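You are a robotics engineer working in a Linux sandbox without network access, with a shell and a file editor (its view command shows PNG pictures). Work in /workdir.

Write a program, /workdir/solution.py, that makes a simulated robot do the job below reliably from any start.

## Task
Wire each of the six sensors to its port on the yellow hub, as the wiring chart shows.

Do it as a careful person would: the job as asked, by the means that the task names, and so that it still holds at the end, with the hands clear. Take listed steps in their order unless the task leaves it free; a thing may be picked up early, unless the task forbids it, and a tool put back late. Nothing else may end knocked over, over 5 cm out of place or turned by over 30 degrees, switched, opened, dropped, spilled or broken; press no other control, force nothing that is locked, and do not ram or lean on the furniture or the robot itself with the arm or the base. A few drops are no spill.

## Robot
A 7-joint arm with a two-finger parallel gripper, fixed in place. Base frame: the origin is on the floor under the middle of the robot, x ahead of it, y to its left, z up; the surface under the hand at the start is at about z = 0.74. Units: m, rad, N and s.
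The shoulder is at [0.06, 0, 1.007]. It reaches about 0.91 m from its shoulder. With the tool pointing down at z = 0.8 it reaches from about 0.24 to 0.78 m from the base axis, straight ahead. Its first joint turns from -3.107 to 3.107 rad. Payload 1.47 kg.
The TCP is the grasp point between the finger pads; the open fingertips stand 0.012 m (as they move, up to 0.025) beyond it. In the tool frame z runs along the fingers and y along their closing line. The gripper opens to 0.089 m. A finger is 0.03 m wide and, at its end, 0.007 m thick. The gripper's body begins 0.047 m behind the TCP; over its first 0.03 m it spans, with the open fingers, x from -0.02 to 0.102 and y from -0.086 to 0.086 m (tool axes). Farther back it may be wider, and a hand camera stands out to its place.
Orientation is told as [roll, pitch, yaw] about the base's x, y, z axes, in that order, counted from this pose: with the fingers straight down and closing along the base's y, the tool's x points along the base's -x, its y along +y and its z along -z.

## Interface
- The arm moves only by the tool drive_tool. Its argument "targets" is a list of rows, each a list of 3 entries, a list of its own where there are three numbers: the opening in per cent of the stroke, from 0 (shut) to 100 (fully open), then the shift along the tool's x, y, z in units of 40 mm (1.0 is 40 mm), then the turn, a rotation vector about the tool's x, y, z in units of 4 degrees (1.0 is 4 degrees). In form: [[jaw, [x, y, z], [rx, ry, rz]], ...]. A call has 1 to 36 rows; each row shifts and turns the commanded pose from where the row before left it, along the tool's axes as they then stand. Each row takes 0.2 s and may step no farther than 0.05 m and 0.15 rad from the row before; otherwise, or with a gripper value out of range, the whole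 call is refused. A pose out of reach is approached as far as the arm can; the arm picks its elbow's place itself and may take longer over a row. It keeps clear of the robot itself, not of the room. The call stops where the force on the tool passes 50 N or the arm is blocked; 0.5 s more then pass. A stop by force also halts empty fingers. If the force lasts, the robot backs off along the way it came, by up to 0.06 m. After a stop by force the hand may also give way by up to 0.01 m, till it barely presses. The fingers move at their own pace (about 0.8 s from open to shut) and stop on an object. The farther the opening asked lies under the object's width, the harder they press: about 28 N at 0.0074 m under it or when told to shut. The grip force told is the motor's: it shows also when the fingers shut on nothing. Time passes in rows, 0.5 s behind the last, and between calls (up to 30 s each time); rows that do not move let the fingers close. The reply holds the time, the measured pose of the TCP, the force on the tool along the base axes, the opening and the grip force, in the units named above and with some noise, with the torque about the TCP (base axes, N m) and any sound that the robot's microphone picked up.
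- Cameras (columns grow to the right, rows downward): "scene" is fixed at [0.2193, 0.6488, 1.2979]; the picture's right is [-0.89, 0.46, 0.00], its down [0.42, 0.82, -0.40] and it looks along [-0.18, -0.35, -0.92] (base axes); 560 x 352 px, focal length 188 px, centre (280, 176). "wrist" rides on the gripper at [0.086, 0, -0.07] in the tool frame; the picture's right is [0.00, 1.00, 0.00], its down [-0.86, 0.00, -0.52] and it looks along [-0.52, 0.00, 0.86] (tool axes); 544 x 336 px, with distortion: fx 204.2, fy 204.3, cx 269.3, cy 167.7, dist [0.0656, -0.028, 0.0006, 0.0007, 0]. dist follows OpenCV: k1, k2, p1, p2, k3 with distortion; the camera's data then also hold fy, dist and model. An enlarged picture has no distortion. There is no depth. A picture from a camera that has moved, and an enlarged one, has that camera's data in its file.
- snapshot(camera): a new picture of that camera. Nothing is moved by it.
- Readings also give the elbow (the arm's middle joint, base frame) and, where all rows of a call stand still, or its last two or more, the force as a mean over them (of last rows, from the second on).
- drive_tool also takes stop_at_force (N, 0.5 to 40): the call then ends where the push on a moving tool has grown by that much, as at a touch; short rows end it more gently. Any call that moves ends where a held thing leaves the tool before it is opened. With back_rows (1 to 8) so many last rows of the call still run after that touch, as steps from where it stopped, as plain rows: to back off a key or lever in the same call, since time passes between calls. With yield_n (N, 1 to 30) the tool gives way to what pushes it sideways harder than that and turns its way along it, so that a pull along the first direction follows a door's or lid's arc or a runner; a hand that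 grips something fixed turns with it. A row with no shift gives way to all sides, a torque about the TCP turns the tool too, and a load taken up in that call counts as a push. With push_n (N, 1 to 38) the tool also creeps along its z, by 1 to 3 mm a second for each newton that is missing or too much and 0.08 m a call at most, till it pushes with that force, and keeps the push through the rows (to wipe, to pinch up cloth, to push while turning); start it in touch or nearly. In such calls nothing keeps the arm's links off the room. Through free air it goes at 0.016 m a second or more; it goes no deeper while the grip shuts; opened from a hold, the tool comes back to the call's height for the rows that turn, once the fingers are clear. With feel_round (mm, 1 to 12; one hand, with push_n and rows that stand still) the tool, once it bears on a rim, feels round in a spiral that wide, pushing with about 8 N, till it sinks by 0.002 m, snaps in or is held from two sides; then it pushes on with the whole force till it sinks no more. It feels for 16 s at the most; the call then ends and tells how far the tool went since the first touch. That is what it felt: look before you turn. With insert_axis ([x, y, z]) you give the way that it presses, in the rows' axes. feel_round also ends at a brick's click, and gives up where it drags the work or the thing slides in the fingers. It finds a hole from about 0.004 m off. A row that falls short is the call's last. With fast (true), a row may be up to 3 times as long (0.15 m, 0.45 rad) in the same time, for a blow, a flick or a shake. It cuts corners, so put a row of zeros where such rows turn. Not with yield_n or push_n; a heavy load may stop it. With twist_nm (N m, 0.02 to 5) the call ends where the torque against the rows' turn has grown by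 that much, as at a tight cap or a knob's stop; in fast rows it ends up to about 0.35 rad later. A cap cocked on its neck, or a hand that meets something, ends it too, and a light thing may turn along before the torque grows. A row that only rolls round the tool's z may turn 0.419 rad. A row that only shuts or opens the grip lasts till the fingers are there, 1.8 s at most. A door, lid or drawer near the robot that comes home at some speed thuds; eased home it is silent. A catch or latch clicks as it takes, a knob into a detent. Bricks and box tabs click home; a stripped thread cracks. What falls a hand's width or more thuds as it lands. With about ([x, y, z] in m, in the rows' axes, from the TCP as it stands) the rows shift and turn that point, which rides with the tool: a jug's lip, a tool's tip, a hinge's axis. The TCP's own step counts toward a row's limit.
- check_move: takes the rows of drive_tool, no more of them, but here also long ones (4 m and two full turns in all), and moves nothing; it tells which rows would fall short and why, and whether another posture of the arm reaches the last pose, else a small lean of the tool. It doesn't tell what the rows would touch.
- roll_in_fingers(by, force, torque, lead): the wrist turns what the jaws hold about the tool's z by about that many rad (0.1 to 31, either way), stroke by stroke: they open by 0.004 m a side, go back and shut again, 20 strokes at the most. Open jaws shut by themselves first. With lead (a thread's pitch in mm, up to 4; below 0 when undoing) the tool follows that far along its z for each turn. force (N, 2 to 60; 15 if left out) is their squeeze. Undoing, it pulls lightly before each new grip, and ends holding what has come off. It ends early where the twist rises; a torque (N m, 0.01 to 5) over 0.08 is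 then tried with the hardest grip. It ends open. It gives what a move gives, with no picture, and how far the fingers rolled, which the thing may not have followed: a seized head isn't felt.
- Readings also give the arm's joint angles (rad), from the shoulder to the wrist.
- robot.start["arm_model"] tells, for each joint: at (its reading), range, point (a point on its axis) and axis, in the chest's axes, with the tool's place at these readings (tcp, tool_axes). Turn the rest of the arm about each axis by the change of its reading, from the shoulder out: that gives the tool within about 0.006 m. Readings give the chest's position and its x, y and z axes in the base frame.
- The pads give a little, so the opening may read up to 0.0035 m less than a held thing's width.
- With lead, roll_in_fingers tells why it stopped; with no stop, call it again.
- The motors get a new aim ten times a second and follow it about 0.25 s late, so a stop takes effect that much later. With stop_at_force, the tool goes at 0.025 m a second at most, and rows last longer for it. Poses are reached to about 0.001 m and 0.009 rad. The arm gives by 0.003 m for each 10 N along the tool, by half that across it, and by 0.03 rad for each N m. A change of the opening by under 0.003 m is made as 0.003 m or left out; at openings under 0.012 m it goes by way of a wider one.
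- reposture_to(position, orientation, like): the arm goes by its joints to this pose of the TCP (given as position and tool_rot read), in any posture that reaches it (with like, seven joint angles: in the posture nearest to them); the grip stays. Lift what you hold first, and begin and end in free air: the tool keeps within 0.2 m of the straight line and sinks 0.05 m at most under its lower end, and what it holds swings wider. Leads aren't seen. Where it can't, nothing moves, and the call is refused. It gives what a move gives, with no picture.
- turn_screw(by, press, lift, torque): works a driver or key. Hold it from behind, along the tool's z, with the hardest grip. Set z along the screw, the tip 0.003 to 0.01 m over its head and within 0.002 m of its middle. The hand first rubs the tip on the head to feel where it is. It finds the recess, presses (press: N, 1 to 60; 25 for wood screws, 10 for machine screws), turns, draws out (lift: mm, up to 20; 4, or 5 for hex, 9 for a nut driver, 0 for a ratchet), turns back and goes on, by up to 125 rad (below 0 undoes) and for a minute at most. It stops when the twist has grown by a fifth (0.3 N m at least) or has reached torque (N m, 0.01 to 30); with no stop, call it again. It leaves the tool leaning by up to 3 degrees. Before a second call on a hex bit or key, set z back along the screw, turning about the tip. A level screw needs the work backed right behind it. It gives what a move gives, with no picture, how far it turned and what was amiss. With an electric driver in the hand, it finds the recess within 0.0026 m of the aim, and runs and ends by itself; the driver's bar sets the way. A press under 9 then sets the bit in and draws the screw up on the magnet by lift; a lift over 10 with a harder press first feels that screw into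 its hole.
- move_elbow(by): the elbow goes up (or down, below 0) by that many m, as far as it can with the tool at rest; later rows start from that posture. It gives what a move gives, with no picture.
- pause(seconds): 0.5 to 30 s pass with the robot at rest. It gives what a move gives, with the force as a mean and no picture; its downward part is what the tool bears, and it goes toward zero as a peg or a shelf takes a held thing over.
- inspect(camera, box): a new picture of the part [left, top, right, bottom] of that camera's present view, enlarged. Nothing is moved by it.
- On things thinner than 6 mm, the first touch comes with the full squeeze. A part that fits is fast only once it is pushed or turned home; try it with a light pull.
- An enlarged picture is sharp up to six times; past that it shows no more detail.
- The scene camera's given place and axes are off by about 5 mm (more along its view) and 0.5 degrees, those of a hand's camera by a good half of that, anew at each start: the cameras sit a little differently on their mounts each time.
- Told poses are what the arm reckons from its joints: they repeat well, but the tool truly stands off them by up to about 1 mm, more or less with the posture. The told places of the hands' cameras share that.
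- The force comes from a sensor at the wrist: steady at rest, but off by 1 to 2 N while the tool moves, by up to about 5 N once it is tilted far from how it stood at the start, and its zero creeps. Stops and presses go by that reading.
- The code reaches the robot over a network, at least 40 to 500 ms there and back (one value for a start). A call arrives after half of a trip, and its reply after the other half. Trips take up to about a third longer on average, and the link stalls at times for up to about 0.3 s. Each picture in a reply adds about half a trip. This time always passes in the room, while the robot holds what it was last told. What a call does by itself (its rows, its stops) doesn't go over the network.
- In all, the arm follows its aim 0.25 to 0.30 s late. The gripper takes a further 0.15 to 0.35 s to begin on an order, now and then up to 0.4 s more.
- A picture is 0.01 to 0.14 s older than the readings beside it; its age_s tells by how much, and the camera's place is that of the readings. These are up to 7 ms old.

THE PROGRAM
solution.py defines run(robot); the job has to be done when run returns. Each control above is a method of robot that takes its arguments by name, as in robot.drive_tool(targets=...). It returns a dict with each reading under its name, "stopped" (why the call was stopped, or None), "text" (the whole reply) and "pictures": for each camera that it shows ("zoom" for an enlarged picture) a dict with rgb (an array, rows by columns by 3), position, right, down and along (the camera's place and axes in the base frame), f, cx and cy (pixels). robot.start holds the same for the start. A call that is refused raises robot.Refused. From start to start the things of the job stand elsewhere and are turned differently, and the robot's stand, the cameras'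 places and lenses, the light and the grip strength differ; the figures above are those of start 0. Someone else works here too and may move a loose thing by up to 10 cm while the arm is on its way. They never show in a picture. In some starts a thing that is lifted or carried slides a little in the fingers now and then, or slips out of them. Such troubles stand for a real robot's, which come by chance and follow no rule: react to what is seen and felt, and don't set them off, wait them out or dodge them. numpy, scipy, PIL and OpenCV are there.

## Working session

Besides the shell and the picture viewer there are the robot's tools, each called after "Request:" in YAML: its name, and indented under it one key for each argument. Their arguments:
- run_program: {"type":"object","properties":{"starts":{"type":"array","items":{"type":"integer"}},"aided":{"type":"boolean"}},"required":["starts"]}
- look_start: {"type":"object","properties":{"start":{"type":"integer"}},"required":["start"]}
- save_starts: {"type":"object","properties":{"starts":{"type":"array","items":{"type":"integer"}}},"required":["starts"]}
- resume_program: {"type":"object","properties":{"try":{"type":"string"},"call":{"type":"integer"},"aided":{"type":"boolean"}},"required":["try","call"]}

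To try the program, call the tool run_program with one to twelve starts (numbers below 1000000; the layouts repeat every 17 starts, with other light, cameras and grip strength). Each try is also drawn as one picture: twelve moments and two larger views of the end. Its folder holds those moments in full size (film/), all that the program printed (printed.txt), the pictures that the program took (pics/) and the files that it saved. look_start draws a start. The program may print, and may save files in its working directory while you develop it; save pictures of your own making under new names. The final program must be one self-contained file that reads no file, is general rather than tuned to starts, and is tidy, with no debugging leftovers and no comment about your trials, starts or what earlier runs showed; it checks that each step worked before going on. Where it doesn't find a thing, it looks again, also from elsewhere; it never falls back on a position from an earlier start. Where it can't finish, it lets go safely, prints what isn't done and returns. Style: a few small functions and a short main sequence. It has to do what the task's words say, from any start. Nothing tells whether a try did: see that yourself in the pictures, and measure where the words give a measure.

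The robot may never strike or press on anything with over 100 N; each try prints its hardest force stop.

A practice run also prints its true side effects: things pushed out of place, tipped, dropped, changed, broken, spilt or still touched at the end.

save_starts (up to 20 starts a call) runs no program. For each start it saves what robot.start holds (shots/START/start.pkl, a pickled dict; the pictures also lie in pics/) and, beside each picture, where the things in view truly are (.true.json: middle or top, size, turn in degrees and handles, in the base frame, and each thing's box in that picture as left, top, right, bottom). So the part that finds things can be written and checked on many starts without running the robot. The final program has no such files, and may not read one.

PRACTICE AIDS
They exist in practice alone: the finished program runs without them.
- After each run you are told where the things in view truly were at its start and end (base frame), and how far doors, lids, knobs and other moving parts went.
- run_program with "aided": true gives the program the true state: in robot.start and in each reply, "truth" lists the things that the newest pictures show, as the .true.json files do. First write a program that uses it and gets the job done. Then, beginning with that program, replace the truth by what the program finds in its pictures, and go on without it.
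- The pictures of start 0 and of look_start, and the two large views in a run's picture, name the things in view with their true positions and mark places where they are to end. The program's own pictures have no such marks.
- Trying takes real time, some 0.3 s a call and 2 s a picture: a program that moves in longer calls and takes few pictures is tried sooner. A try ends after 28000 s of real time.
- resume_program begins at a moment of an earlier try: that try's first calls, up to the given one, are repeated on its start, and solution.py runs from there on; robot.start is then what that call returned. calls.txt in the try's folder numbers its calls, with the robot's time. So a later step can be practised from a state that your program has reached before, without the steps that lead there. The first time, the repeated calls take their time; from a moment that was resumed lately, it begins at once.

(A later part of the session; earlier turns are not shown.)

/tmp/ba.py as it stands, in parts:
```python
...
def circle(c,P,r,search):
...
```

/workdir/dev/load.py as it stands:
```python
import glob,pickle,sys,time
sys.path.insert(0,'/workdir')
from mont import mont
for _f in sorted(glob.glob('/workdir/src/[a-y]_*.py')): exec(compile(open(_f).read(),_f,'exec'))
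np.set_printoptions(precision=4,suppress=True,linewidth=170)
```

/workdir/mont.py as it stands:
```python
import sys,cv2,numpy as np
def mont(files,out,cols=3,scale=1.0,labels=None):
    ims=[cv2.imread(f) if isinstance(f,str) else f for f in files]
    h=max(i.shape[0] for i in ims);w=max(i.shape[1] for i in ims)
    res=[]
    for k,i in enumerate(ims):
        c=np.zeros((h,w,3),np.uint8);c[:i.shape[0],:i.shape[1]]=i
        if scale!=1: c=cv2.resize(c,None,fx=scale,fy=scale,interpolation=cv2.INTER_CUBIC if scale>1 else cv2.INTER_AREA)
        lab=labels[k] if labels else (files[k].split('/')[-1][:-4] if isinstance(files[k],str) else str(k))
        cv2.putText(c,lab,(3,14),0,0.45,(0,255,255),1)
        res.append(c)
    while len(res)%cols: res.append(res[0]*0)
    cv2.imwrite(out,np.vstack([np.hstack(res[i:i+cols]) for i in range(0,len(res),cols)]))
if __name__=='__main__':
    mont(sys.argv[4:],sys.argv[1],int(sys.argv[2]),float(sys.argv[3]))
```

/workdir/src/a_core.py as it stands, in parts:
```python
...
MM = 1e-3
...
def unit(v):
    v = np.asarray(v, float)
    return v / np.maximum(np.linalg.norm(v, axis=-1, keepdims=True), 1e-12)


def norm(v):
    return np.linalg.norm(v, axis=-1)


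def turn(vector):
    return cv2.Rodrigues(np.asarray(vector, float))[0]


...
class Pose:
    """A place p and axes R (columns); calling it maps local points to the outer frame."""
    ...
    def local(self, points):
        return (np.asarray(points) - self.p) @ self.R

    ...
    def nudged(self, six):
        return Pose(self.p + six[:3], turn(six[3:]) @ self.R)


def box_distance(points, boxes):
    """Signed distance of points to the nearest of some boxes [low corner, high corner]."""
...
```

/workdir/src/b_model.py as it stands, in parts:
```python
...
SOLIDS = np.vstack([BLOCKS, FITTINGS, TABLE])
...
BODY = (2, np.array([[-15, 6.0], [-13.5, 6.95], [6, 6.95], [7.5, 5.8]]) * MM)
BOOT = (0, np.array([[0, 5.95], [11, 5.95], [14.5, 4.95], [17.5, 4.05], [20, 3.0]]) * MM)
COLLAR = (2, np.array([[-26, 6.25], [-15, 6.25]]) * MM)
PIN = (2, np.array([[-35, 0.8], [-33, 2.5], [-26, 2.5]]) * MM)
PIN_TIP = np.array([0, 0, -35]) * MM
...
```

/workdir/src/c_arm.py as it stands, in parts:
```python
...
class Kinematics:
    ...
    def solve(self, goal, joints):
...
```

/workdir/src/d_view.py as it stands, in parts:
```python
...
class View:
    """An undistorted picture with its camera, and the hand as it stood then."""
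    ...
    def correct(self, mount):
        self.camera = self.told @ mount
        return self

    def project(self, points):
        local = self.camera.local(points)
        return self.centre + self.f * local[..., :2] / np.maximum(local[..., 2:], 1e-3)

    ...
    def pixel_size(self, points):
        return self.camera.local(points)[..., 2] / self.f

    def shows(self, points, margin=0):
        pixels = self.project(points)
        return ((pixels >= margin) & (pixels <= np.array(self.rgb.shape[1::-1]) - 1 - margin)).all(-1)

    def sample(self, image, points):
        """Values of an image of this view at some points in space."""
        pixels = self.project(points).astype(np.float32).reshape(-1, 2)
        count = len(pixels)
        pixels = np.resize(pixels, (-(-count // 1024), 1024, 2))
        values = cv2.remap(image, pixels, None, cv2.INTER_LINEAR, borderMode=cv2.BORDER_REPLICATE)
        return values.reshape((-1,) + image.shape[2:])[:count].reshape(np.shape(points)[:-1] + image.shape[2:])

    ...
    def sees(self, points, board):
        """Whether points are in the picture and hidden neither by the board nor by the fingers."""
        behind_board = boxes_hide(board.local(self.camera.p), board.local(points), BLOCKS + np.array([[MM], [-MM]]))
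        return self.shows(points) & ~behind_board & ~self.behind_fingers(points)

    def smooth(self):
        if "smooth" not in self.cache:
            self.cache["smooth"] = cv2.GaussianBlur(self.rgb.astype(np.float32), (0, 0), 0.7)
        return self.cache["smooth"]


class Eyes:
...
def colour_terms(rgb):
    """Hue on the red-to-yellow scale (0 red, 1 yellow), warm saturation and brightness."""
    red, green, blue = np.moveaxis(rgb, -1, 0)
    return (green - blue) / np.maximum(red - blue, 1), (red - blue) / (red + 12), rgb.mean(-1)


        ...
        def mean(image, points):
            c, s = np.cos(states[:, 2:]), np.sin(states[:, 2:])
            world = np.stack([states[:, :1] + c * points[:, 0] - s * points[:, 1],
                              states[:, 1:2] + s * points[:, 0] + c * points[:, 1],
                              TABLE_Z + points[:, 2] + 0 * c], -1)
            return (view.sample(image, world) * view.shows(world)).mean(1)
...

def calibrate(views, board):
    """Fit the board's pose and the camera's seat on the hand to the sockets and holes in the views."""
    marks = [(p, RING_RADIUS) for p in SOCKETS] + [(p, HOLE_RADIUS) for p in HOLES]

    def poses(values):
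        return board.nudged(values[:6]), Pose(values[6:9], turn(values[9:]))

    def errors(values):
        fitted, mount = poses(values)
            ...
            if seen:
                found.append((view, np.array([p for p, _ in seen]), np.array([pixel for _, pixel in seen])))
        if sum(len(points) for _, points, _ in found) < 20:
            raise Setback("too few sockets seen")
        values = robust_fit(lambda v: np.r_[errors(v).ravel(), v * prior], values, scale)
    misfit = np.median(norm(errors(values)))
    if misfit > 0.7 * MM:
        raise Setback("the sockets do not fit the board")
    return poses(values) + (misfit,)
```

Request:
run_program:
  starts: [0,1,4,5,8,9,10,13]
  aided: true

```text
start 0: the program ran to its end; ended at 37 s after 31 calls; force stops 0; side effects: none; picture: runs/006_start0/film.png
truly, at the start (base frame, m): yellow sensor lead middle [0.243, 0.673, 0.77]; orange sensor plug middle [0.276, 0.726, 0.747], turned -86.0 degrees; orange sensor plug middle [0.171, 0.666, 0.746], turned 141.0 degrees; white sensor lead middle [0.253, 0.706, 0.791]; orange sensor plug middle [0.31, 0.605, 0.748], turned -123.0 degrees; orange sensor plug middle [0.238, 0.763, 0.746], turned 168.0 degrees; black sensor lead middle [0.538, 0.422, 0.761]; orange sensor plug middle [0.483, 0.426, 0.75], turned -132.0 degrees; orange sensor plug middle [0.547, 0.37, 0.749], turned 44.0 degrees; green sensor lead middle [0.684, 0.464, 0.751]; orange sensor plug middle [0.583, 0.482, 0.754], turned -119.0 degrees; orange sensor plug middle [0.618, 0.463, 0.747], turned 12.0 degrees; red sensor lead middle [0.65, 0.33, 0.759]; orange sensor plug middle [0.569, 0.395, 0.765], turned -45.0 degrees; purple sensor lead middle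 [0.685, 0.365, 0.756]; orange sensor plug middle [0.579, 0.351, 0.761], turned -119.0 degrees
truly, at the end (base frame, m): yellow sensor lead middle [0.243, 0.673, 0.77]; orange sensor plug middle [0.276, 0.726, 0.747], turned -86.0 degrees; orange sensor plug middle [0.171, 0.666, 0.746], turned 141.0 degrees; white sensor lead middle [0.253, 0.706, 0.791]; orange sensor plug middle [0.31, 0.605, 0.748], turned -123.0 degrees; orange sensor plug middle [0.238, 0.763, 0.746], turned 168.0 degrees; black sensor lead middle [0.538, 0.422, 0.761]; orange sensor plug middle [0.483, 0.426, 0.75], turned -132.0 degrees; orange sensor plug middle [0.547, 0.37, 0.749], turned 44.0 degrees; green sensor lead middle [0.684, 0.464, 0.751]; orange sensor plug middle [0.583, 0.482, 0.754], turned -119.0 degrees; orange sensor plug middle [0.618, 0.463, 0.747], turned 12.0 degrees; red sensor lead middle [0.65, 0.33, 0.759]; orange sensor plug middle [0.569, 0.395, 0.765], turned -45.0 degrees; purple sensor lead middle [0.685, 0.365, 0.756]; orange sensor plug middle [0.579, 0.351, 0.761], turned -119.0 degrees
3.8 3.8 [ 0.0035 -0.0057 -0.001 ] [0.4247 0.4242 0.739 ] [-1.1  2.6  3.2] 0.21 -0.953 27

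start 1: the program ran to its end; ended at 34 s after 31 calls; force stops 0; side effects: none; picture: runs/006_start1/film.png
truly, at the start (base frame, m): yellow sensor lead middle [0.692, -0.153, 0.777]; orange sensor plug middle [0.687, -0.224, 0.75], turned 130.0 degrees; orange sensor plug middle [0.779, -0.175, 0.746], turned 111.0 degrees; white sensor lead middle [0.722, -0.215, 0.777]; orange sensor plug middle [0.717, -0.173, 0.748], turned -25.0 degrees; orange sensor plug middle [0.792, -0.256, 0.746], turned 111.0 degrees; black sensor lead middle [0.667, -0.345, 0.771]; orange sensor plug middle [0.573, -0.392, 0.765], turned -137.0 degrees; orange sensor plug middle [0.742, -0.231, 0.746], turned -145.0 degrees; green sensor lead middle [0.567, -0.383, 0.78]; orange sensor plug middle [0.507, -0.396, 0.749], turned -26.0 degrees; orange sensor plug middle [0.597, -0.329, 0.749], turned 169.0 degrees; red sensor lead middle [0.357, -0.672, 0.754]; orange sensor plug middle [0.359, -0.74, 0.746], turned 46.0 degrees; orange sensor plug middle [0.335, -0.704, 0.749], turned -50.0 degrees; purple sensor lead middle [0.284, -0.68, 0.753]
truly, at the end (base frame, m): yellow sensor lead middle [0.692, -0.153, 0.777]; black sensor lead middle [0.667, -0.345, 0.771]; orange sensor plug middle [0.573, -0.392, 0.765], turned -137.0 degrees; green sensor lead middle [0.567, -0.383, 0.78]; orange sensor plug middle [0.507, -0.396, 0.749], turned -26.0 degrees; orange sensor plug middle [0.597, -0.329, 0.749], turned 169.0 degrees; red sensor lead middle [0.357, -0.672, 0.754]; orange sensor plug middle [0.359, -0.74, 0.746], turned 46.0 degrees; orange sensor plug middle [0.335, -0.704, 0.749], turned -50.0 degrees; purple sensor lead middle [0.284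, -0.68, 0.753]; orange sensor plug middle [0.276, -0.727, 0.747], turned 88.0 degrees; orange sensor plug middle [0.228, -0.624, 0.747], turned -171.0 degrees
3.3 3.9 [-0.0075  0.0021  0.0025] [ 0.4605 -0.3897  0.7425] [ 0.8  4.8 -1.3] 0.21 -0.539 23

start 4: the program ran to its end; ended at 36 s after 31 calls; force stops 0; side effects: none; picture: runs/006_start4/film.png
truly, at the start (base frame, m): yellow sensor lead middle [0.399, 0.7, 0.76]; orange sensor plug middle [0.341, 0.626, 0.764], turned 53.0 degrees; orange sensor plug middle [0.391, 0.759, 0.746], turned 15.0 degrees; white sensor lead middle [0.409, 0.653, 0.759]; orange sensor plug middle [0.383, 0.588, 0.761], turned -127.0 degrees; orange sensor plug middle [0.333, 0.74, 0.748], turned 59.0 degrees; black sensor lead middle [0.572, 0.56, 0.75]; orange sensor plug middle [0.576, 0.546, 0.747], turned -146.0 degrees; orange sensor plug middle [0.629, 0.515, 0.749], turned -28.0 degrees; green sensor lead middle [0.534, 0.485, 0.768]; orange sensor plug middle [0.526, 0.461, 0.75], turned 45.0 degrees; orange sensor plug middle [0.48, 0.5, 0.76], turned 150.0 degrees; red sensor lead middle [0.717, 0.296, 0.76]; orange sensor plug middle [0.64, 0.395, 0.765], turned -46.0 degrees; orange sensor plug middle [0.738, 0.202, 0.746], turned -58.0 degrees; purple sensor lead middle [0.731, 0.363, 0.762]
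truly, at the end (base frame, m): yellow sensor lead middle [0.399, 0.7, 0.76]; orange sensor plug middle [0.341, 0.626, 0.764], turned 53.0 degrees; orange sensor plug middle [0.391, 0.759, 0.746], turned 15.0 degrees; white sensor lead middle [0.409, 0.653, 0.759]; orange sensor plug middle [0.383, 0.588, 0.761], turned -127.0 degrees; orange sensor plug middle [0.333, 0.74, 0.748], turned 59.0 degrees; black sensor lead middle [0.572, 0.56, 0.75]; orange sensor plug middle [0.576, 0.546, 0.747], turned -146.0 degrees; orange sensor plug middle [0.629, 0.515, 0.749], turned -28.0 degrees; green sensor lead middle [0.534, 0.485, 0.768]; orange sensor plug middle [0.526, 0.461, 0.75], turned 45.0 degrees; orange sensor plug middle [0.48, 0.5, 0.76], turned 150.0 degrees; red sensor lead middle [0.717, 0.296, 0.76]; orange sensor plug middle [0.64, 0.395, 0.765], turned -46.0 degrees; purple sensor lead middle [0.731, 0.363, 0.762]; orange sensor plug middle [0.671, 0.311, 0.748], turned 41.0 degrees
3.7 3.8 [ 0.0053 -0.0025 -0.0009] [0.4934 0.4295 0.7391] [-1.7 -2.4 -0.3] 0.25 -0.97 23

start 5: the program ran to its end; ended at 40 s after 31 calls; force stops 0; side effects: none; picture: runs/006_start5/film.png
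truly, at the start (base frame, m): yellow sensor lead middle [0.692, 0.275, 0.765]; orange sensor plug middle [0.759, 0.289, 0.746], turned 14.0 degrees; orange sensor plug middle [0.611, 0.284, 0.747], turned -168.0 degrees; white sensor lead middle [0.798, 0.102, 0.764]; orange sensor plug middle [0.755, 0.101, 0.747], turned 16.0 degrees; orange sensor plug middle [0.74, 0.037, 0.746], turned 104.0 degrees; black sensor lead middle [0.615, 0.02, 0.778]; orange sensor plug middle [0.639, -0.077, 0.762], turned 155.0 degrees; orange sensor plug middle [0.644, 0.183, 0.752], turned -125.0 degrees; green sensor lead middle [0.767, -0.101, 0.754]; orange sensor plug middle [0.681, -0.073, 0.765], turned -90.0 degrees; orange sensor plug middle [0.681, -0.127, 0.765], turned -90.0 degrees; red sensor lead middle [0.649, -0.138, 0.755]; orange sensor plug middle [0.642, -0.236, 0.757], turned 179.0 degrees; orange sensor plug middle [0.64, 0.006, 0.749], turned 18.0 degrees; purple sensor lead middle [0.645, -0.329, 0.772]
truly, at the end (base frame, m): yellow sensor lead middle [0.692, 0.275, 0.765]; white sensor lead middle [0.798, 0.102, 0.764]; orange sensor plug middle [0.755, 0.101, 0.747], turned 16.0 degrees; orange sensor plug middle [0.74, 0.037, 0.746], turned 104.0 degrees; black sensor lead middle [0.615, 0.02, 0.778]; orange sensor plug middle [0.639, -0.077, 0.762], turned 155.0 degrees; orange sensor plug middle [0.644, 0.183, 0.752], turned -125.0 degrees; green sensor lead middle [0.767, -0.101, 0.754]; orange sensor plug middle [0.681, -0.073, 0.765], turned -90.0 degrees; orange sensor plug middle [0.681, -0.127, 0.765], turned -90.0 degrees; red sensor lead middle [0.649, -0.138, 0.755]; orange sensor plug middle [0.642, -0.236, 0.757], turned 179.0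 degrees; orange sensor plug middle [0.64, 0.006, 0.749], turned 18.0 degrees; purple sensor lead middle [0.645, -0.329, 0.772]; orange sensor plug middle [0.711, -0.394, 0.746], turned 69.0 degrees; orange sensor plug middle [0.642, -0.366, 0.746], turned 160.0 degrees
3.7 3.8 [-0.0004  0.0008  0.0007] [ 0.5996 -0.0511  0.7407] [ 3.4  0.2 -5.4] 0.15 0.169 24

start 8: the program ran to its end; ended at 34 s after 31 calls; force stops 0; side effects: none; picture: runs/006_start8/film.png
truly, at the start (base frame, m): yellow sensor lead middle [0.596, 0.361, 0.747]; orange sensor plug middle [0.6, 0.501, 0.747], turned -171.0 degrees; orange sensor plug middle [0.6, 0.217, 0.749], turned 177.0 degrees; white sensor lead middle [0.677, 0.227, 0.755]; orange sensor plug middle [0.595, 0.104, 0.759], turned -132.0 degrees; orange sensor plug middle [0.723, 0.353, 0.746], turned 0.0 degrees; black sensor lead middle [0.759, 0.158, 0.753]; orange sensor plug middle [0.706, 0.202, 0.747], turned -165.0 degrees; orange sensor plug middle [0.699, 0.116, 0.749], turned -114.0 degrees; green sensor lead middle [0.718, 0.071, 0.761]; orange sensor plug middle [0.706, 0.154, 0.746], turned 4.0 degrees; orange sensor plug middle [0.67, -0.032, 0.747], turned -164.0 degrees; red sensor lead middle [0.638, -0.084, 0.762]; orange sensor plug middle [0.632, 0.026, 0.765], turned -90.0 degrees; orange sensor plug middle [0.598, -0.188, 0.748], turned -40.0 degrees; purple sensor lead middle [0.65, -0.134, 0.762]
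truly, at the end (base frame, m): yellow sensor lead middle [0.596, 0.361, 0.747]; orange sensor plug middle [0.6, 0.501, 0.747], turned -171.0 degrees; orange sensor plug middle [0.6, 0.217, 0.749], turned 177.0 degrees; white sensor lead middle [0.677, 0.227, 0.755]; orange sensor plug middle [0.595, 0.104, 0.759], turned -132.0 degrees; orange sensor plug middle [0.723, 0.353, 0.746], turned 0.0 degrees; black sensor lead middle [0.759, 0.158, 0.753]; orange sensor plug middle [0.706, 0.202, 0.747], turned -165.0 degrees; orange sensor plug middle [0.699, 0.116, 0.749], turned -114.0 degrees; green sensor lead middle [0.718, 0.071, 0.761]; orange sensor plug middle [0.706, 0.154, 0.746], turned 4.0 degrees; orange sensor plug middle [0.67, -0.032, 0.747], turned -164.0 degrees; red sensor lead middle [0.638, -0.084, 0.762]; orange sensor plug middle [0.632, 0.026, 0.765], turned -90.0 degrees; orange sensor plug middle [0.598, -0.188, 0.748], turned -40.0 degrees; purple sensor lead middle [0.65, -0.134, 0.762]
3.9 3.8 [-0.0004 -0.0038 -0.0387] [0.5507 0.1492 0.7013] [  0.2 -10.2  41.2] 0.24 -0.84 25

start 9: the program ran to its end; ended at 53 s after 31 calls; force stops 0; side effects: none; picture: runs/006_start9/film.png
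truly, at the start (base frame, m): yellow sensor lead middle [0.643, 0.398, 0.751]; orange sensor plug middle [0.583, 0.377, 0.757], turned 3.0 degrees; orange sensor plug middle [0.569, 0.423, 0.746], turned -15.0 degrees; white sensor lead middle [0.753, 0.131, 0.752]; orange sensor plug middle [0.715, 0.183, 0.747], turned -82.0 degrees; orange sensor plug middle [0.698, 0.122, 0.749], turned -136.0 degrees; black sensor lead middle [0.661, 0.045, 0.759]; orange sensor plug middle [0.632, 0.127, 0.765], turned -90.0 degrees; orange sensor plug middle [0.594, -0.007, 0.749], turned 6.0 degrees; green sensor lead middle [0.63, 0.033, 0.762]; orange sensor plug middle [0.581, 0.163, 0.764], turned 161.0 degrees; orange sensor plug middle [0.59, -0.086, 0.763], turned -69.0 degrees; red sensor lead middle [0.681, -0.19, 0.774]; orange sensor plug middle [0.593, -0.141, 0.751], turned 179.0 degrees; orange sensor plug middle [0.675, -0.251, 0.748], turned 150.0 degrees; purple sensor lead middle [0.679, -0.234, 0.752]
truly, at the end (base frame, m): yellow sensor lead middle [0.641, 0.397, 0.748]; orange sensor plug middle [0.58, 0.378, 0.75], turned 2.0 degrees; orange sensor plug middle [0.569, 0.423, 0.746], turned -15.0 degrees; white sensor lead middle [0.753, 0.131, 0.752]; orange sensor plug middle [0.715, 0.183, 0.747], turned -82.0 degrees; orange sensor plug middle [0.698, 0.122, 0.749], turned -136.0 degrees; black sensor lead middle [0.661, 0.045, 0.759]; orange sensor plug middle [0.632, 0.127, 0.765], turned -90.0 degrees; orange sensor plug middle [0.594, -0.007, 0.749], turned 6.0 degrees; green sensor lead middle [0.63, 0.033, 0.762]; orange sensor plug middle [0.581, 0.163, 0.764], turned 161.0 degrees; orange sensor plug middle [0.59, -0.086, 0.763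], turned -69.0 degrees; red sensor lead middle [0.681, -0.19, 0.774]; orange sensor plug middle [0.593, -0.141, 0.751], turned 179.0 degrees; purple sensor lead middle [0.679, -0.234, 0.752]
3.0 3.8 [-0.0002 -0.0015  0.0405] [0.5497 0.0495 0.7805] [  0.9  12.3 -38.4] 0.23 -1.236 30

start 10: the program ran to its end; ended at 33 s after 31 calls; force stops 0; side effects: none; picture: runs/006_start10/film.png
truly, at the start (base frame, m): yellow sensor lead middle [0.631, -0.293, 0.756]; orange sensor plug middle [0.734, -0.227, 0.747], turned 14.0 degrees; orange sensor plug middle [0.587, -0.255, 0.749], turned 141.0 degrees; white sensor lead middle [0.649, -0.298, 0.757]; orange sensor plug middle [0.632, -0.216, 0.761], turned -14.0 degrees; orange sensor plug middle [0.569, -0.324, 0.765], turned -136.0 degrees; black sensor lead middle [0.623, -0.235, 0.762]; orange sensor plug middle [0.517, -0.323, 0.75], turned -51.0 degrees; orange sensor plug middle [0.715, -0.157, 0.746], turned 6.0 degrees; green sensor lead middle [0.477, -0.365, 0.804]; orange sensor plug middle [0.409, -0.444, 0.751], turned 152.0 degrees; orange sensor plug middle [0.481, -0.356, 0.755], turned -165.0 degrees; red sensor lead middle [0.399, -0.516, 0.764]; orange sensor plug middle [0.318, -0.515, 0.748], turned 98.0 degrees; orange sensor plug middle [0.358, -0.537, 0.765], turned -135.0 degrees; purple sensor lead middle [0.245, -0.745, 0.747]
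truly, at the end (base frame, m): yellow sensor lead middle [0.631, -0.293, 0.756]; orange sensor plug middle [0.734, -0.227, 0.747], turned 14.0 degrees; orange sensor plug middle [0.587, -0.255, 0.749], turned 141.0 degrees; white sensor lead middle [0.649, -0.298, 0.757]; orange sensor plug middle [0.632, -0.216, 0.761], turned -14.0 degrees; orange sensor plug middle [0.569, -0.324, 0.765], turned -136.0 degrees; black sensor lead middle [0.623, -0.235, 0.762]; orange sensor plug middle [0.517, -0.323, 0.75], turned -51.0 degrees; green sensor lead middle [0.477, -0.365, 0.804]; orange sensor plug middle [0.409, -0.444, 0.751], turned 152.0 degrees; orange sensor plug middle [0.481, -0.356, 0.755], turned -165.0 degrees; red sensor lead middle [0.399, -0.516, 0.764]; orange sensor plug middle [0.318, -0.515, 0.748], turned 98.0 degrees; orange sensor plug middle [0.358, -0.537, 0.765], turned -135.0 degrees; purple sensor lead middle [0.245, -0.745, 0.747]; orange sensor plug middle [0.222, -0.663, 0.747], turned -134.0 degrees
3.6 3.7 [-0.0012 -0.0045  0.0005] [ 0.4236 -0.3546  0.7405] [0.1 0.7 3.9] 0.16 -0.688 25

start 13: the program ran to its end; ended at 46 s after 31 calls; force stops 0; side effects: none; picture: runs/006_start13/film.png
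truly, at the start (base frame, m): yellow sensor lead middle [0.551, -0.224, 0.794]; orange sensor plug middle [0.557, -0.288, 0.75], turned 142.0 degrees; orange sensor plug middle [0.598, -0.247, 0.75], turned 22.0 degrees; white sensor lead middle [0.672, -0.385, 0.756]; orange sensor plug middle [0.731, -0.305, 0.747], turned 58.0 degrees; orange sensor plug middle [0.748, -0.376, 0.747], turned -157.0 degrees; black sensor lead middle [0.473, -0.409, 0.766]; orange sensor plug middle [0.465, -0.427, 0.765], turned -135.0 degrees; orange sensor plug middle [0.524, -0.321, 0.748], turned -41.0 degrees; green sensor lead middle [0.199, -0.574, 0.783]; orange sensor plug middle [0.34, -0.5, 0.749], turned -30.0 degrees; orange sensor plug middle [0.124, -0.647, 0.764], turned 114.0 degrees; red sensor lead middle [0.358, -0.719, 0.754]; orange sensor plug middle [0.36, -0.644, 0.747], turned 128.0 degrees; orange sensor plug middle [0.294, -0.696, 0.749], turned -167.0 degrees; purple sensor lead middle [0.217, -0.668, 0.777]
truly, at the end (base frame, m): orange sensor plug middle [0.557, -0.288, 0.75], turned 142.0 degrees; white sensor lead middle [0.672, -0.385, 0.756]; orange sensor plug middle [0.731, -0.305, 0.747], turned 58.0 degrees; orange sensor plug middle [0.748, -0.376, 0.747], turned -157.0 degrees; black sensor lead middle [0.473, -0.409, 0.766]; orange sensor plug middle [0.465, -0.427, 0.765], turned -135.0 degrees; orange sensor plug middle [0.524, -0.321, 0.748], turned -41.0 degrees; green sensor lead middle [0.199, -0.574, 0.783]; orange sensor plug middle [0.34, -0.5, 0.749], turned -30.0 degrees; orange sensor plug middle [0.124, -0.647, 0.764], turned 114.0 degrees; red sensor lead middle [0.358, -0.719, 0.754]; orange sensor plug middle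 [0.36, -0.644, 0.747], turned 128.0 degrees; orange sensor plug middle [0.294, -0.696, 0.749], turned -167.0 degrees; purple sensor lead middle [0.217, -0.668, 0.777]; orange sensor plug middle [0.14, -0.743, 0.748], turned -136.0 degrees; orange sensor plug middle [0.234, -0.602, 0.749], turned -37.0 degrees
3.3 3.8 [ 0.003  -0.0022  0.037 ] [ 0.3531 -0.4252  0.777 ] [  3.9   7.  -32.2] 0.24 -1.285 29
```

```bash
cd /workdir; ls runs
```

```text
002_start0
003_start8
004_start3
005_start3
006_start0
006_start1
006_start10
006_start13
006_start4
006_start5
006_start8
006_start9
```

```bash
cd /workdir; cat >> dev/load.py <<'E'
def dataset(s):
    import os
    d=pickle.load(open(f'/workdir/runs/006_start{s}/log.pkl','rb'))
    views=[View(p,Pose(*h),o) for p,h,o in d['views']]
    f=f'/workdir/dev/cal{s}.pkl'
    if not os.path.exists(f):
        b=Pose(*d['board']);b.p[2]=0.74
        import re
        src=open('/workdir/src/d_view.py').read();src=src[src.index('def calibrate'):];src=src[:src.index('return poses(values) + (misfit,)')]+'return poses(values) + (misfit,)\n'
        src=re.sub(r'values, prior = .*','values, prior = np.zeros(12), np.array([.002,.002,30]+[.005]*3+[.03]*3+[.02]*3)',src)
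        g=dict(globals());exec(src,g)
        B,M,e=g['calibrate'](views[:-1],b);pickle.dump(((B.p,B.R),(M.p,M.R)),open(f,'wb'));print(B.p,M.p,e)
    B,M=[Pose(*x) for x in pickle.load(open(f,'rb'))]
    return [v.correct(M) for v in views[:-1]],B,d['truth']
STARTS=(0,1,4,5,8,9,10,13)
E
cat > /tmp/t.py <<'E'
exec(open('/workdir/dev/load.py').read())
ims=[]
for s,k in zip(STARTS,(1,12,2,13,2,2,0,3)):
    V,B,T=dataset(s);ims.append(V[k].rgb[:,:,::-1])
    print(len(T))
ims.append(V[5].rgb[:,:,::-1])
mont(ims,'v/a.png',3,1)
E
python3 /tmp/t.py
```

```text
[0.4247 0.4242 0.74  ] [-0.0011  0.0028  0.0023] 0.00021384051732966297
16
[ 0.4605 -0.3897  0.74  ] [0.0008 0.0042 0.0011] 0.0002069563581342546
16
[0.4943 0.4248 0.74  ] [ 0.0025  0.     -0.0005] 0.00020720183275680192
16
[ 0.5996 -0.0511  0.74  ] [ 0.0034 -0.     -0.0047] 0.00015019934563663818
16
[0.5507 0.1493 0.74  ] [-0.     -0.0012  0.0035] 0.0003035917367092849
16
[0.5496 0.0494 0.74  ] [0.0008 0.0025 0.0009] 0.00022495796919577888
16
[ 0.4236 -0.3546  0.74  ] [0.0001 0.0005 0.0045] 0.00015818291797794646
16
[ 0.3531 -0.4251  0.74  ] [ 0.0037 -0.0018  0.0037] 0.00029091547964914195
16
```

View /workdir/v/a.png

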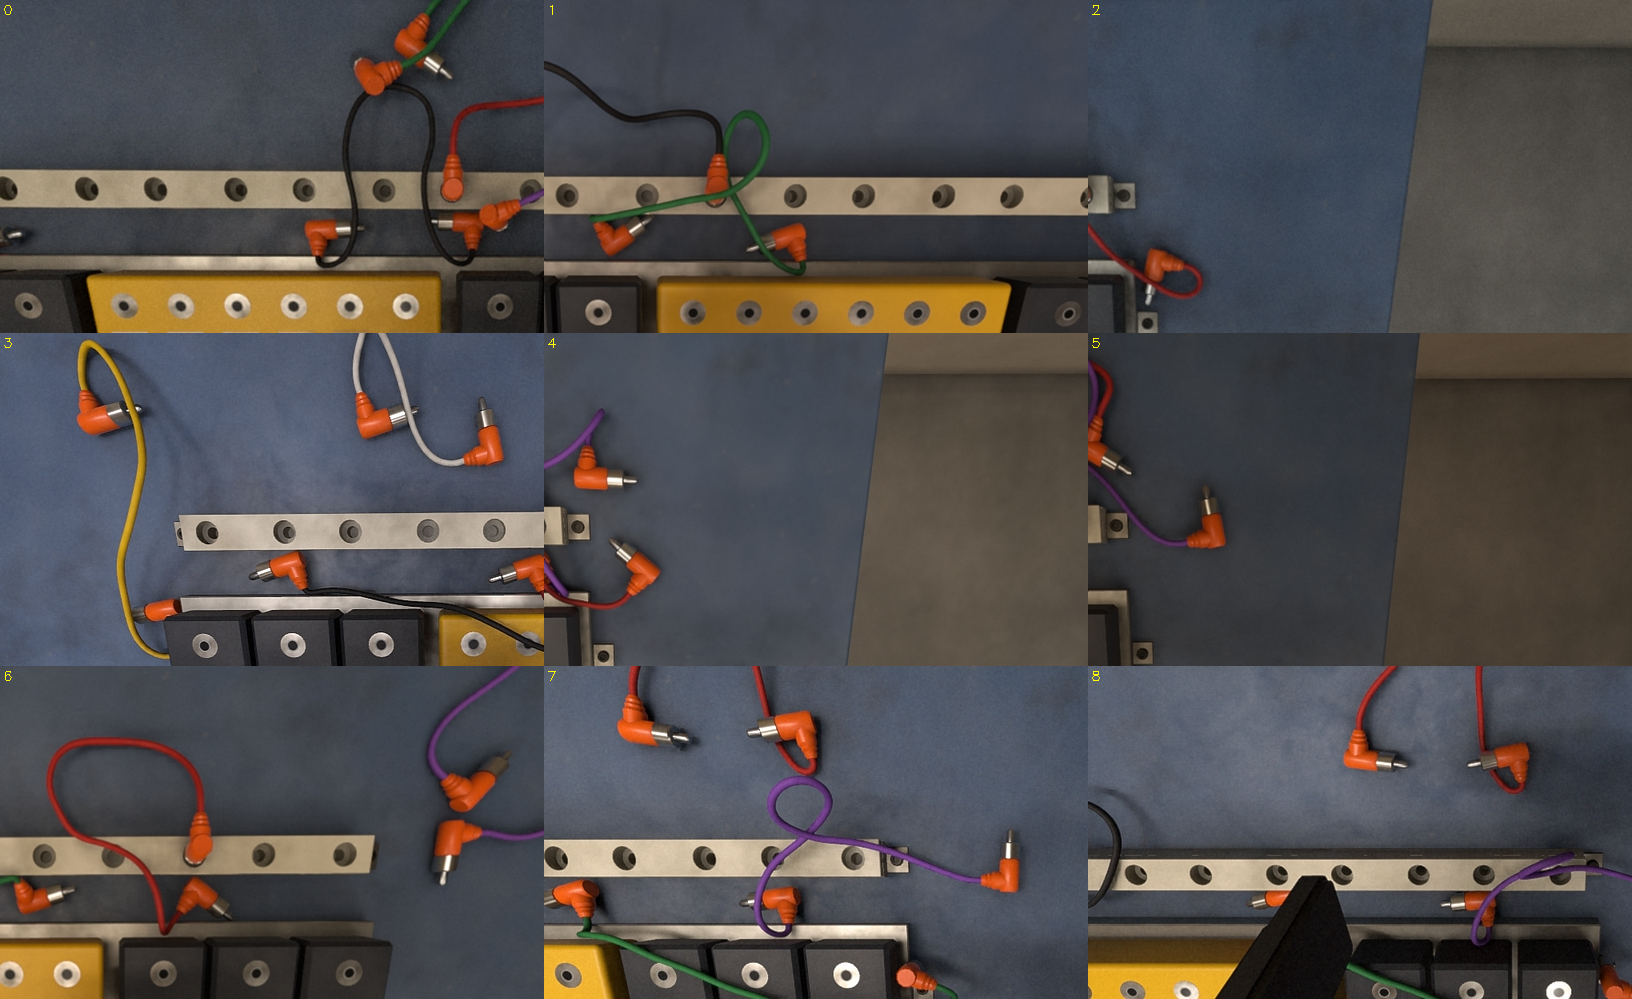

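```bash
cd /workdir; cat > /tmp/t.py <<'E'
exec(open('/workdir/dev/load.py').read())
rows=[]
for s in STARTS:
    V,B,T=dataset(s)
    px=np.vstack([v.smooth().reshape(-1,3) for v in V])
    h,w,l=colour_terms(px);m=(w>0.25)&(px[:,0]>30)
    H=np.histogram2d(w[m],h[m],bins=(40,100),range=((0.2,1),(-0.3,1)))[0]
    rows.append(cv2.applyColorMap(cv2.resize((np.log1p(H)*25).clip(0,255).astype(np.uint8),None,fx=4,fy=4,interpolation=0),cv2.COLORMAP_JET))
    for x in np.arange(-.2,1,.1): cv2.line(rows[-1],(int((x+.3)/1.3*400),0),(int((x+.3)/1.3*400),6 if abs(x)>.01 else 160),(255,255,255))
mont(rows,'v/a.png',3,1)
E
python3 /tmp/t.py
```

```text
(no output)
```

View /workdir/v/a.png

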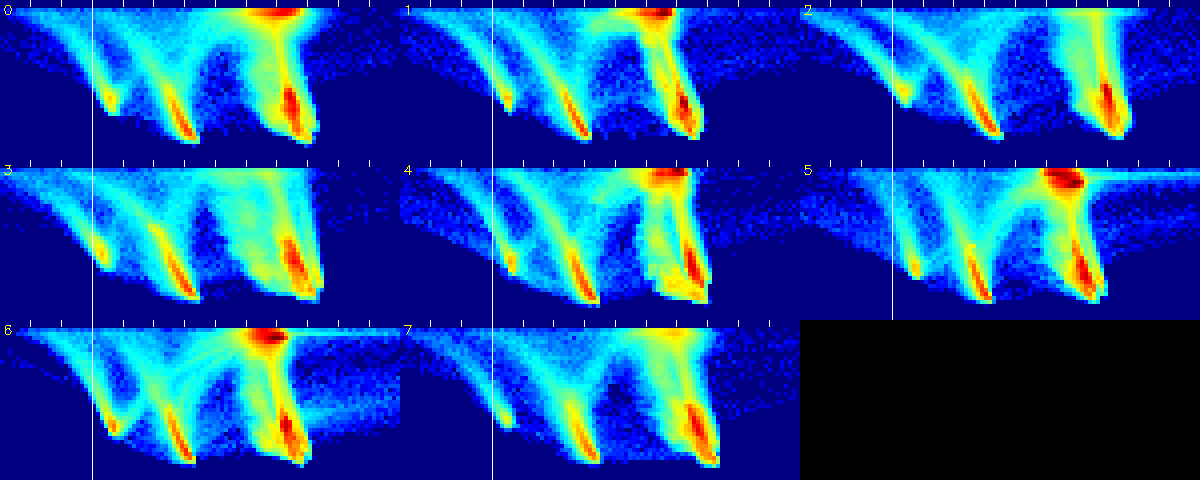

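```bash
cd /workdir; cat > src/e_plug.py <<'E'


# ---------------------------------------------------------------- finding plugs

class Orange:
    """The orange of a view: its depth from the edge in pixels, its outline, and the bare table around it."""

    def __init__(self, view):
        rgb = view.smooth()
        hue, warm, _ = colour_terms(rgb)
        redness = rgb[..., 0] - rgb[..., 1]
        tinted = (hue > 0.33 * warm - 0.10) & (hue < 0.45) & (warm > 0.2)
        core = cv2.morphologyEx((tinted & (warm > 0.42) & (redness > 18)).astype(np.uint8), cv2.MORPH_OPEN, np.ones((3, 3)))
        level = cv2.dilate(redness * core, np.ones((5, 5)))
        share = np.where(level > 0, redness / np.maximum(level, 1), 0) * ((hue > 0.33 * warm - 0.13) & (hue < 0.5))
        fine = (cv2.resize(share.astype(np.float32), None, fx=2, fy=2) > 0.52).astype(np.uint8)
        fine |= cv2.resize(cv2.erode(core, np.ones((3, 3))), None, fx=2, fy=2, interpolation=cv2.INTER_NEAREST)
        signed = (cv2.distanceTransform(fine, cv2.DIST_L2, 5) - cv2.distanceTransform(1 - fine, cv2.DIST_L2, 5)) / 2
        self.depth = np.clip(cv2.resize(signed, None, fx=0.5, fy=0.5, interpolation=cv2.INTER_AREA), -99, 99)
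        contours = [c[::2, 0] for c in cv2.findContours(fine, cv2.RETR_LIST, cv2.CHAIN_APPROX_NONE)[0] if len(c) > 16]
        pixels = np.vstack(contours + [np.zeros((0, 2))]) / 2 - 0.25
        pixels = pixels[((pixels > 1) & (pixels < np.array(rgb.shape[1::-1]) - 2)).all(1)]
        self.outline = pixels
        self.table = ((rgb[..., 2] > 1.08 * rgb[..., 0] + 3) & (rgb[..., 1] > rgb[..., 0] + 2)
                      & (rgb[..., 2] > 0.95 * rgb[..., 1]) & (rgb[..., 2] > 30)).astype(np.float32)

    @staticmethod
    def of(view):
        if "orange" not in view.cache:
            view.cache["orange"] = Orange(view)
        return view.cache["orange"]


FAN = np.arange(24) * np.pi / 12


def silhouette(plug, eyes, rays, parts=(BODY, BOOT)):
    """How far rays pass outside the plug, and the slope of that by the plug's shift and turn."""
    best, slopes = np.full(len(rays), np.inf), np.zeros((len(rays), 6))
    every, offset = np.arange(len(rays)), eyes - plug.p
    for index, outline in parts:
        axis = plug.R[:, index]
        across = unit(np.cross(rays, axis))
        along = np.cross(rays, across)
        lift = np.outer(along @ axis, np.sin(FAN))
        support = lift[..., None] * outline[:, 0] + np.sqrt(np.maximum(1 - lift ** 2, 0))[..., None] * outline[:, 1]
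        gaps = np.outer((across * offset).sum(1), np.cos(FAN)) + np.outer((along * offset).sum(1), np.sin(FAN)) - support.max(2)
        k = gaps.argmax(1)
        normal = across * np.cos(FAN[k, None]) + along * np.sin(FAN[k, None])
        height, radius = outline[support[every, k].argmax(1)].T
        touch = height[:, None] * axis + radius[:, None] * unit(normal - np.outer(normal @ axis, axis))
        nearer = gaps[every, k] < best
        best[nearer] = gaps[every, k][nearer]
        slopes[nearer] = -np.c_[normal, np.cross(touch, normal)][nearer]
    return best, slopes


def outline_rays(views, centre, count, others=()):
    """Rays through the orange outline round a place, without those that belong to other plugs."""
    eyes, rays = [np.zeros((0, 3))], [np.zeros((0, 3))]
    for view in views:
        pixels = Orange.of(view).outline
        pixels = pixels[norm(pixels - view.project(centre)) * view.pixel_size(centre) < 27 * MM]
        pixels = pixels[::max(1, len(pixels) // count)]
        rays.append(view.rays(pixels))
        eyes.append(np.tile(view.camera.p, (len(pixels), 1)))
    eyes, rays = np.vstack(eyes), np.vstack(rays)
    for other in others:
        if norm(other.p - centre) < 0.08:
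            free = silhouette(other, eyes, rays)[0] > MM
            eyes, rays = eyes[free], rays[free]
    return eyes, rays


def fit_plug(plug, eyes, rays, scales):
    for scale in scales:
        gaps, slopes = silhouette(plug, eyes, rays)
        weight = 1 / (1 + (gaps / np.where(gaps > 0, 1.5 * scale, scale)) ** 2) ** 2
        normal = slopes.T @ (slopes * weight[:, None]) + np.diag([0.1] * 3 + [3e-5] * 3)
        plug = plug.nudged(-1.3 * np.linalg.solve(normal, slopes.T @ (gaps * weight)))
    return plug


def part_distance(points, parts):
    """Rough distance of points in the plug's frame from some of its parts."""
    best = np.inf
    for index, outline in parts:
        along = points[..., index]
        radial = np.sqrt(np.maximum((points ** 2).sum(-1) - along ** 2, 0)) - np.interp(along, *outline.T)
        beyond = np.maximum(outline[0, 0] - along, along - outline[-1, 0])
        best = np.minimum(best, np.hypot(np.maximum(radial, 0), np.maximum(beyond, 0)) + np.minimum(np.maximum(radial, beyond), 0))
    return best


def plug_skin(parts, spacing):
    """Points on the surface of parts of a plug."""
    points = []
    for index, outline in parts:
        for along in np.linspace(outline[0, 0], outline[-1, 0], int(np.ptp(outline[:, 0]) / spacing) + 2):
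            radius = np.interp(along, *outline.T)
            angles = np.linspace(0, 2 * np.pi, max(4, int(2 * np.pi * radius / spacing)), endpoint=False)
            points.append(np.roll(np.c_[np.full(len(angles), along), radius * np.cos(angles), radius * np.sin(angles)], index, 1))
    return np.vstack(points)


ORANGE_SKIN = plug_skin((BODY, BOOT), 2.5 * MM) * 0.95
METAL_SKIN = plug_skin((COLLAR, PIN), 3 * MM) * [0.7, 0.7, 0.97]
PLUG_SKIN = plug_skin((BODY, BOOT, COLLAR, PIN), 2.5 * MM)
PLUG_CORE = np.array([[0, 0, 1, 6.5], [0, 0, -5, 6.9], [0, 0, -10, 5], [7, 0, 0, 6], [12, 0, 0, 5.5], [16.5, 0, 0, 3.5]]) * MM
TURNS = Rotation.random(1500, random_state=0).as_matrix()


def plug_score(plug, views, board, eyes, rays):
    """How well a plug at this pose explains the views: about 1 for a clear one, under 0.3 for none."""
    gaps = silhouette(plug, eyes, rays)[0]
    outline = np.exp(-(gaps / (0.6 * MM)) ** 2).sum()
    seen = orange = bare = metal = 0.0
    for view in views:
        skin, shaft, look = plug(ORANGE_SKIN), plug(METAL_SKIN), Orange.of(view)
        visible = view.sees(skin, board)
        seen += visible.mean()
        orange += (visible & (view.sample(look.depth, skin) > -0.5)).mean()
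        bare += (visible * view.sample(look.table, skin)).mean()
        metal += (view.sees(shaft, board) * view.sample(look.table, shaft)).mean()
    if seen < 1.2:
        return 0.0
    sunk = max(0.0, -box_distance(board.local(plug(ORANGE_SKIN)), SOLIDS[[0, 1, 2, 4, -1]]).min() - 1.5 * MM)
    sunk += max(0.0, -board.local(plug(PIN_TIP))[2])
    own = np.exp(-(np.maximum(gaps, 0) / (4 * MM)) ** 2).sum()
    return (0.6 * orange - 3 * bare - 0.3 * metal) / seen + 0.5 * outline / (own + 5) - sunk / (10 * MM)


def plug_places(views, board):
    """Places that lie deep inside orange in most views that see them, the likeliest first."""
    places = []
    heights = board.p[2] + np.arange(4, 110, 1.5) * MM
    for view in views:
        depth = Orange.of(view).depth
        ridge = (depth >= cv2.dilate(depth, np.ones((5, 5))) - 0.25) & (depth * view.pixel_size(board.p) > 2.5 * MM)
        pixels = np.argwhere(ridge)[:, ::-1]
        pixels = pixels[np.unique(pixels // 5, axis=0, return_index=True)[1]]
        rays = view.rays(pixels)
        places.append(view.camera.p + rays[:, None] * ((heights - view.camera.p[2]) / rays[:, 2:])[..., None])
    places = np.vstack(places).reshape(-1, 3)
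    places = places[box_distance(board.local(places), SOLIDS) > 2 * MM]
    total, count, eyes = np.zeros(len(places)), np.zeros(len(places)), []
    for view in views:
        visible = view.sees(places, board)
        depth = view.sample(Orange.of(view).depth, places) * view.pixel_size(places)
        total += visible * np.clip(depth / (6 * MM), -0.7, 1.1)
        count += visible
        eyes.append(visible[:, None] * unit(places - view.camera.p))
    spread = count - norm(np.sum(eyes, 0))
    score = np.where(spread > 0.01, total / (count + 0.5), 0)
    order = np.argsort(-score)
    return places[order[score[order] > 0.25]]


def views_of(views, board, place, most=5):
    """The views that show a place best, one from each standpoint."""
    ranked = sorted((v for v in views if v.sees(place[None], board)[0]),
                    key=lambda v: (not v.shows(place, 20 * MM / v.pixel_size(place)), v.pixel_size(place)))
    chosen = []
    for view in ranked:
        if all(norm(view.camera.p - other.camera.p) > 0.01 for other in chosen):
            chosen.append(view)
    return chosen[:most]


def search_plug(views, board, place, others):
    """The best pose for a plug that has some part at this place, with its score."""
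    cores = np.einsum("rij,kj->rki", TURNS, PLUG_CORE[:, :3])
    cores = cores[:, None] - cores[:, [0, 1, 3], None]
    misfit = 0
    for view in views:
        depth = view.sample(Orange.of(view).depth, place + cores) * view.pixel_size(place)
        misfit = misfit + np.clip(PLUG_CORE[:, 3] - depth, 0, 9 * MM).sum(-1)
    eyes, rays = outline_rays(views, place, 45, others)
    starts = []
    for r, k in zip(*np.unravel_index(np.argsort(misfit, axis=None)[:400], misfit.shape)):
        if len(starts) < 8 and all(np.trace(TURNS[r].T @ other.R) < 2.45 for other in starts):
            starts.append(Pose(place - TURNS[r] @ PLUG_CORE[[0, 1, 3][k], :3], TURNS[r]))
    swapped = [Pose(s.p, s.R @ np.array([[0, 0, -1], [0, -1, 0], [-1, 0, 0]])) for s in starts[:2]]
    fits = [fit_plug(s, eyes, rays, np.array([3, 3, 2, 2, 1.5, 1.2, 1, 0.8, 0.8]) * MM) for s in starts + swapped]
    return refine_plug(max(fits, key=lambda fit: plug_score(fit, views, board, eyes, rays)), views, board, others)


def refine_plug(plug, views, board, others):
    eyes, rays = outline_rays(views, plug.p, 110, others)
    plug = fit_plug(plug, eyes, rays, np.array([1.5, 1, 1, 0.7, 0.7, 0.5, 0.5, 0.5]) * MM)
    return plug, plug_score(plug, views, board, eyes, rays)


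def find_plugs(views, board):
    """Poses of all plugs in the views, with their scores."""
    places, found = plug_places(views, board), []
    for _ in range(40):
        if not len(places):
            break
        place, poses = places[0], [pose for pose, _ in found]
        chosen = views_of(views, board, place)
        fresh = [v for v in chosen if all(silhouette(p, v.camera.p[None], unit(place - v.camera.p)[None])[0][0] > 0 for p in poses)]
        if len(fresh) < 2:
            places = places[norm(places - place) > 5 * MM] if fresh else places[norm(places - place) > 8 * MM]
            continue
        plug, score = search_plug(chosen, board, place, poses)
        if score > 0.45 and all(part_distance(p.local(plug(PLUG_CORE[:, :3])), (BODY, BOOT)).min() > MM for p in poses):
            found.append((plug, score))
            hits = sum(silhouette(plug, np.tile(v.camera.p, (len(places), 1)), unit(places - v.camera.p))[0] < MM for v in chosen)
            places = places[hits < max(2, len(chosen) - 1)]
        places = places[norm(places - place) > 6 * MM]
    return found
E
cat >> dev/load.py <<'E'
def draw(view,plugs=(),cords=(),scale=1.0,pts=None):
    im=cv2.resize(view.rgb[:,:,::-1],None,fx=scale,fy=scale,interpolation=cv2.INTER_CUBIC)
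    F=lambda P:np.round(((view.project(P)+.5)*scale-.5)*16).astype(np.int32)
    for k,p in enumerate(plugs):
        if not view.shows(p.p,-30): continue
        for part in (BODY,BOOT,COLLAR,PIN):
            cv2.polylines(im,[cv2.convexHull(F(p(plug_skin((part,),0.001))))],True,(0,255,0) if part in(BODY,BOOT) else (255,255,0),1,cv2.LINE_AA,4) if False else cv2.polylines(im,[cv2.convexHull(F(p(plug_skin((part,),0.001))))],True,(0,255,0) if part[1][0,1]<0.0061 and part is not PIN else (255,255,0),1,cv2.LINE_AA,4)
        cv2.putText(im,str(k),tuple((F(p.p)//16).tolist()),0,.4,(255,255,255))
    for c in cords:
        cv2.polylines(im,[F(c)],False,(255,255,0),1,cv2.LINE_AA,4)
    if pts is not None:
        for q in F(pts): cv2.circle(im,tuple(q.tolist()),16,(255,0,255),-1,cv2.LINE_AA,4)
    return im
def truth_match(p,T):
    c=p([0.0065,0,-0.01375]);T=[t for t in T if 'plug' in t['name']]
    t=min(T,key=lambda t:norm(c-t['centre']))
    return (c-t['centre'])*1e3,t['tilt'],np.degrees(np.arccos(p.R[2,2]))
E
cat > /tmp/t.py <<'E'
exec(open('/workdir/dev/load.py').read())
for s in STARTS:
    V,B,T=dataset(s);t=time.time()
    F=find_plugs(V,B);print('start',s,len(F),round(time.time()-t,1))
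    out=[]
    for p,sc in F:
        d,t1,t2=truth_match(p,T);out.append('%.2f:'%sc+('%.1f/%d'%(norm(d),min(t1,180-t1)-min(t2,180-t2)) if norm(d)<15 else str((B.local(p.p)*1e3).round().astype(int))))
    print('  ',' '.join(out))
    pickle.dump([(p.p,p.R,sc) for p,sc in F],open(f'dev/plugs{s}.pkl','wb'))
E
python3 /tmp/t.py
```

```text
start 0 12 3.4
   0.72:[ 46 -26   8] 0.91:1.3/1 0.89:1.6/-2 0.65:12.4/50 0.97:0.7/-1 0.78:10.2/36 0.88:[  75 -277   38] 0.85:0.9/0 0.68:4.0/20 0.80:2.5/11 0.77:[ -17 -325    7] 0.46:[105 362   7]
start 1 12 3.0
   0.92:2.4/4 0.66:13.9/1 0.74:14.6/17 0.92:0.7/11 0.86:1.9/2 0.71:[ 41 324   8] 0.96:[ 115 -355    8] 0.94:2.3/6 0.62:[ 69 365   8] 0.75:11.0/41 0.64:[  18 -332    8] 0.50:14.2/62
start 4 12 3.9
   0.96:0.5/0 0.63:6.5/29 0.76:8.7/28 0.96:0.7/-4 0.73:4.9/23 0.92:1.6/-2 0.90:[  75 -277   39] 0.86:1.1/2 0.86:1.9/5 0.89:1.3/3 0.60:[  39 -219   10] 0.63:13.9/55
start 5 12 4.4
   0.87:1.2/5 0.72:2.7/0 0.87:1.6/-1 0.93:0.9/-4 0.93:0.8/-3 0.95:1.7/1 0.83:1.8/9 0.75:[  43 -331    7] 0.68:12.3/0 0.82:1.9/7 0.87:[  96 -346    5] 0.74:3.8/17
start 8 12 4.0
   0.96:0.8/0 0.83:8.8/34 0.64:[ 114 -177    8] 0.87:1.8/2 0.96:1.0/-1 0.93:0.7/1 0.89:1.6/8 0.70:[ 107 -311    7] 0.68:9.1/35 0.87:1.8/1 0.67:8.7/35 0.61:[  48 -266   10]
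start 9 13 4.0
   0.92:1.4/3 0.98:1.4/0 0.69:[150  59   7] 0.82:14.6/63 0.92:1.0/3 0.97:1.1/0 0.84:2.0/-2 0.92:1.1/-4 0.93:[  75 -277   38] 0.84:7.7/28 0.91:[  67 -373    7] 0.56:8.8/11 0.47:[ 39 -58  29]
start 10 12 3.4
   0.87:1.8/1 0.84:1.4/0 1.00:1.4/0 0.99:1.5/0 0.97:1.1/0 0.94:2.2/5 0.98:[  90 -356    8] 0.79:[ 113 -360   11] 0.86:4.9/22 0.85:2.4/5 0.64:12.5/48 0.55:[ 41 198  14]
start 13 11 3.5
   0.57:12.7/19 0.94:1.3/-1 0.86:2.0/4 0.72:5.8/9 0.87:1.0/0 0.86:2.4/8 0.91:[  60 -383    7] 0.60:[  48 -215   10] 0.75:1.1/3 0.58:9.6/8 0.61:[ 42 247   8]
```

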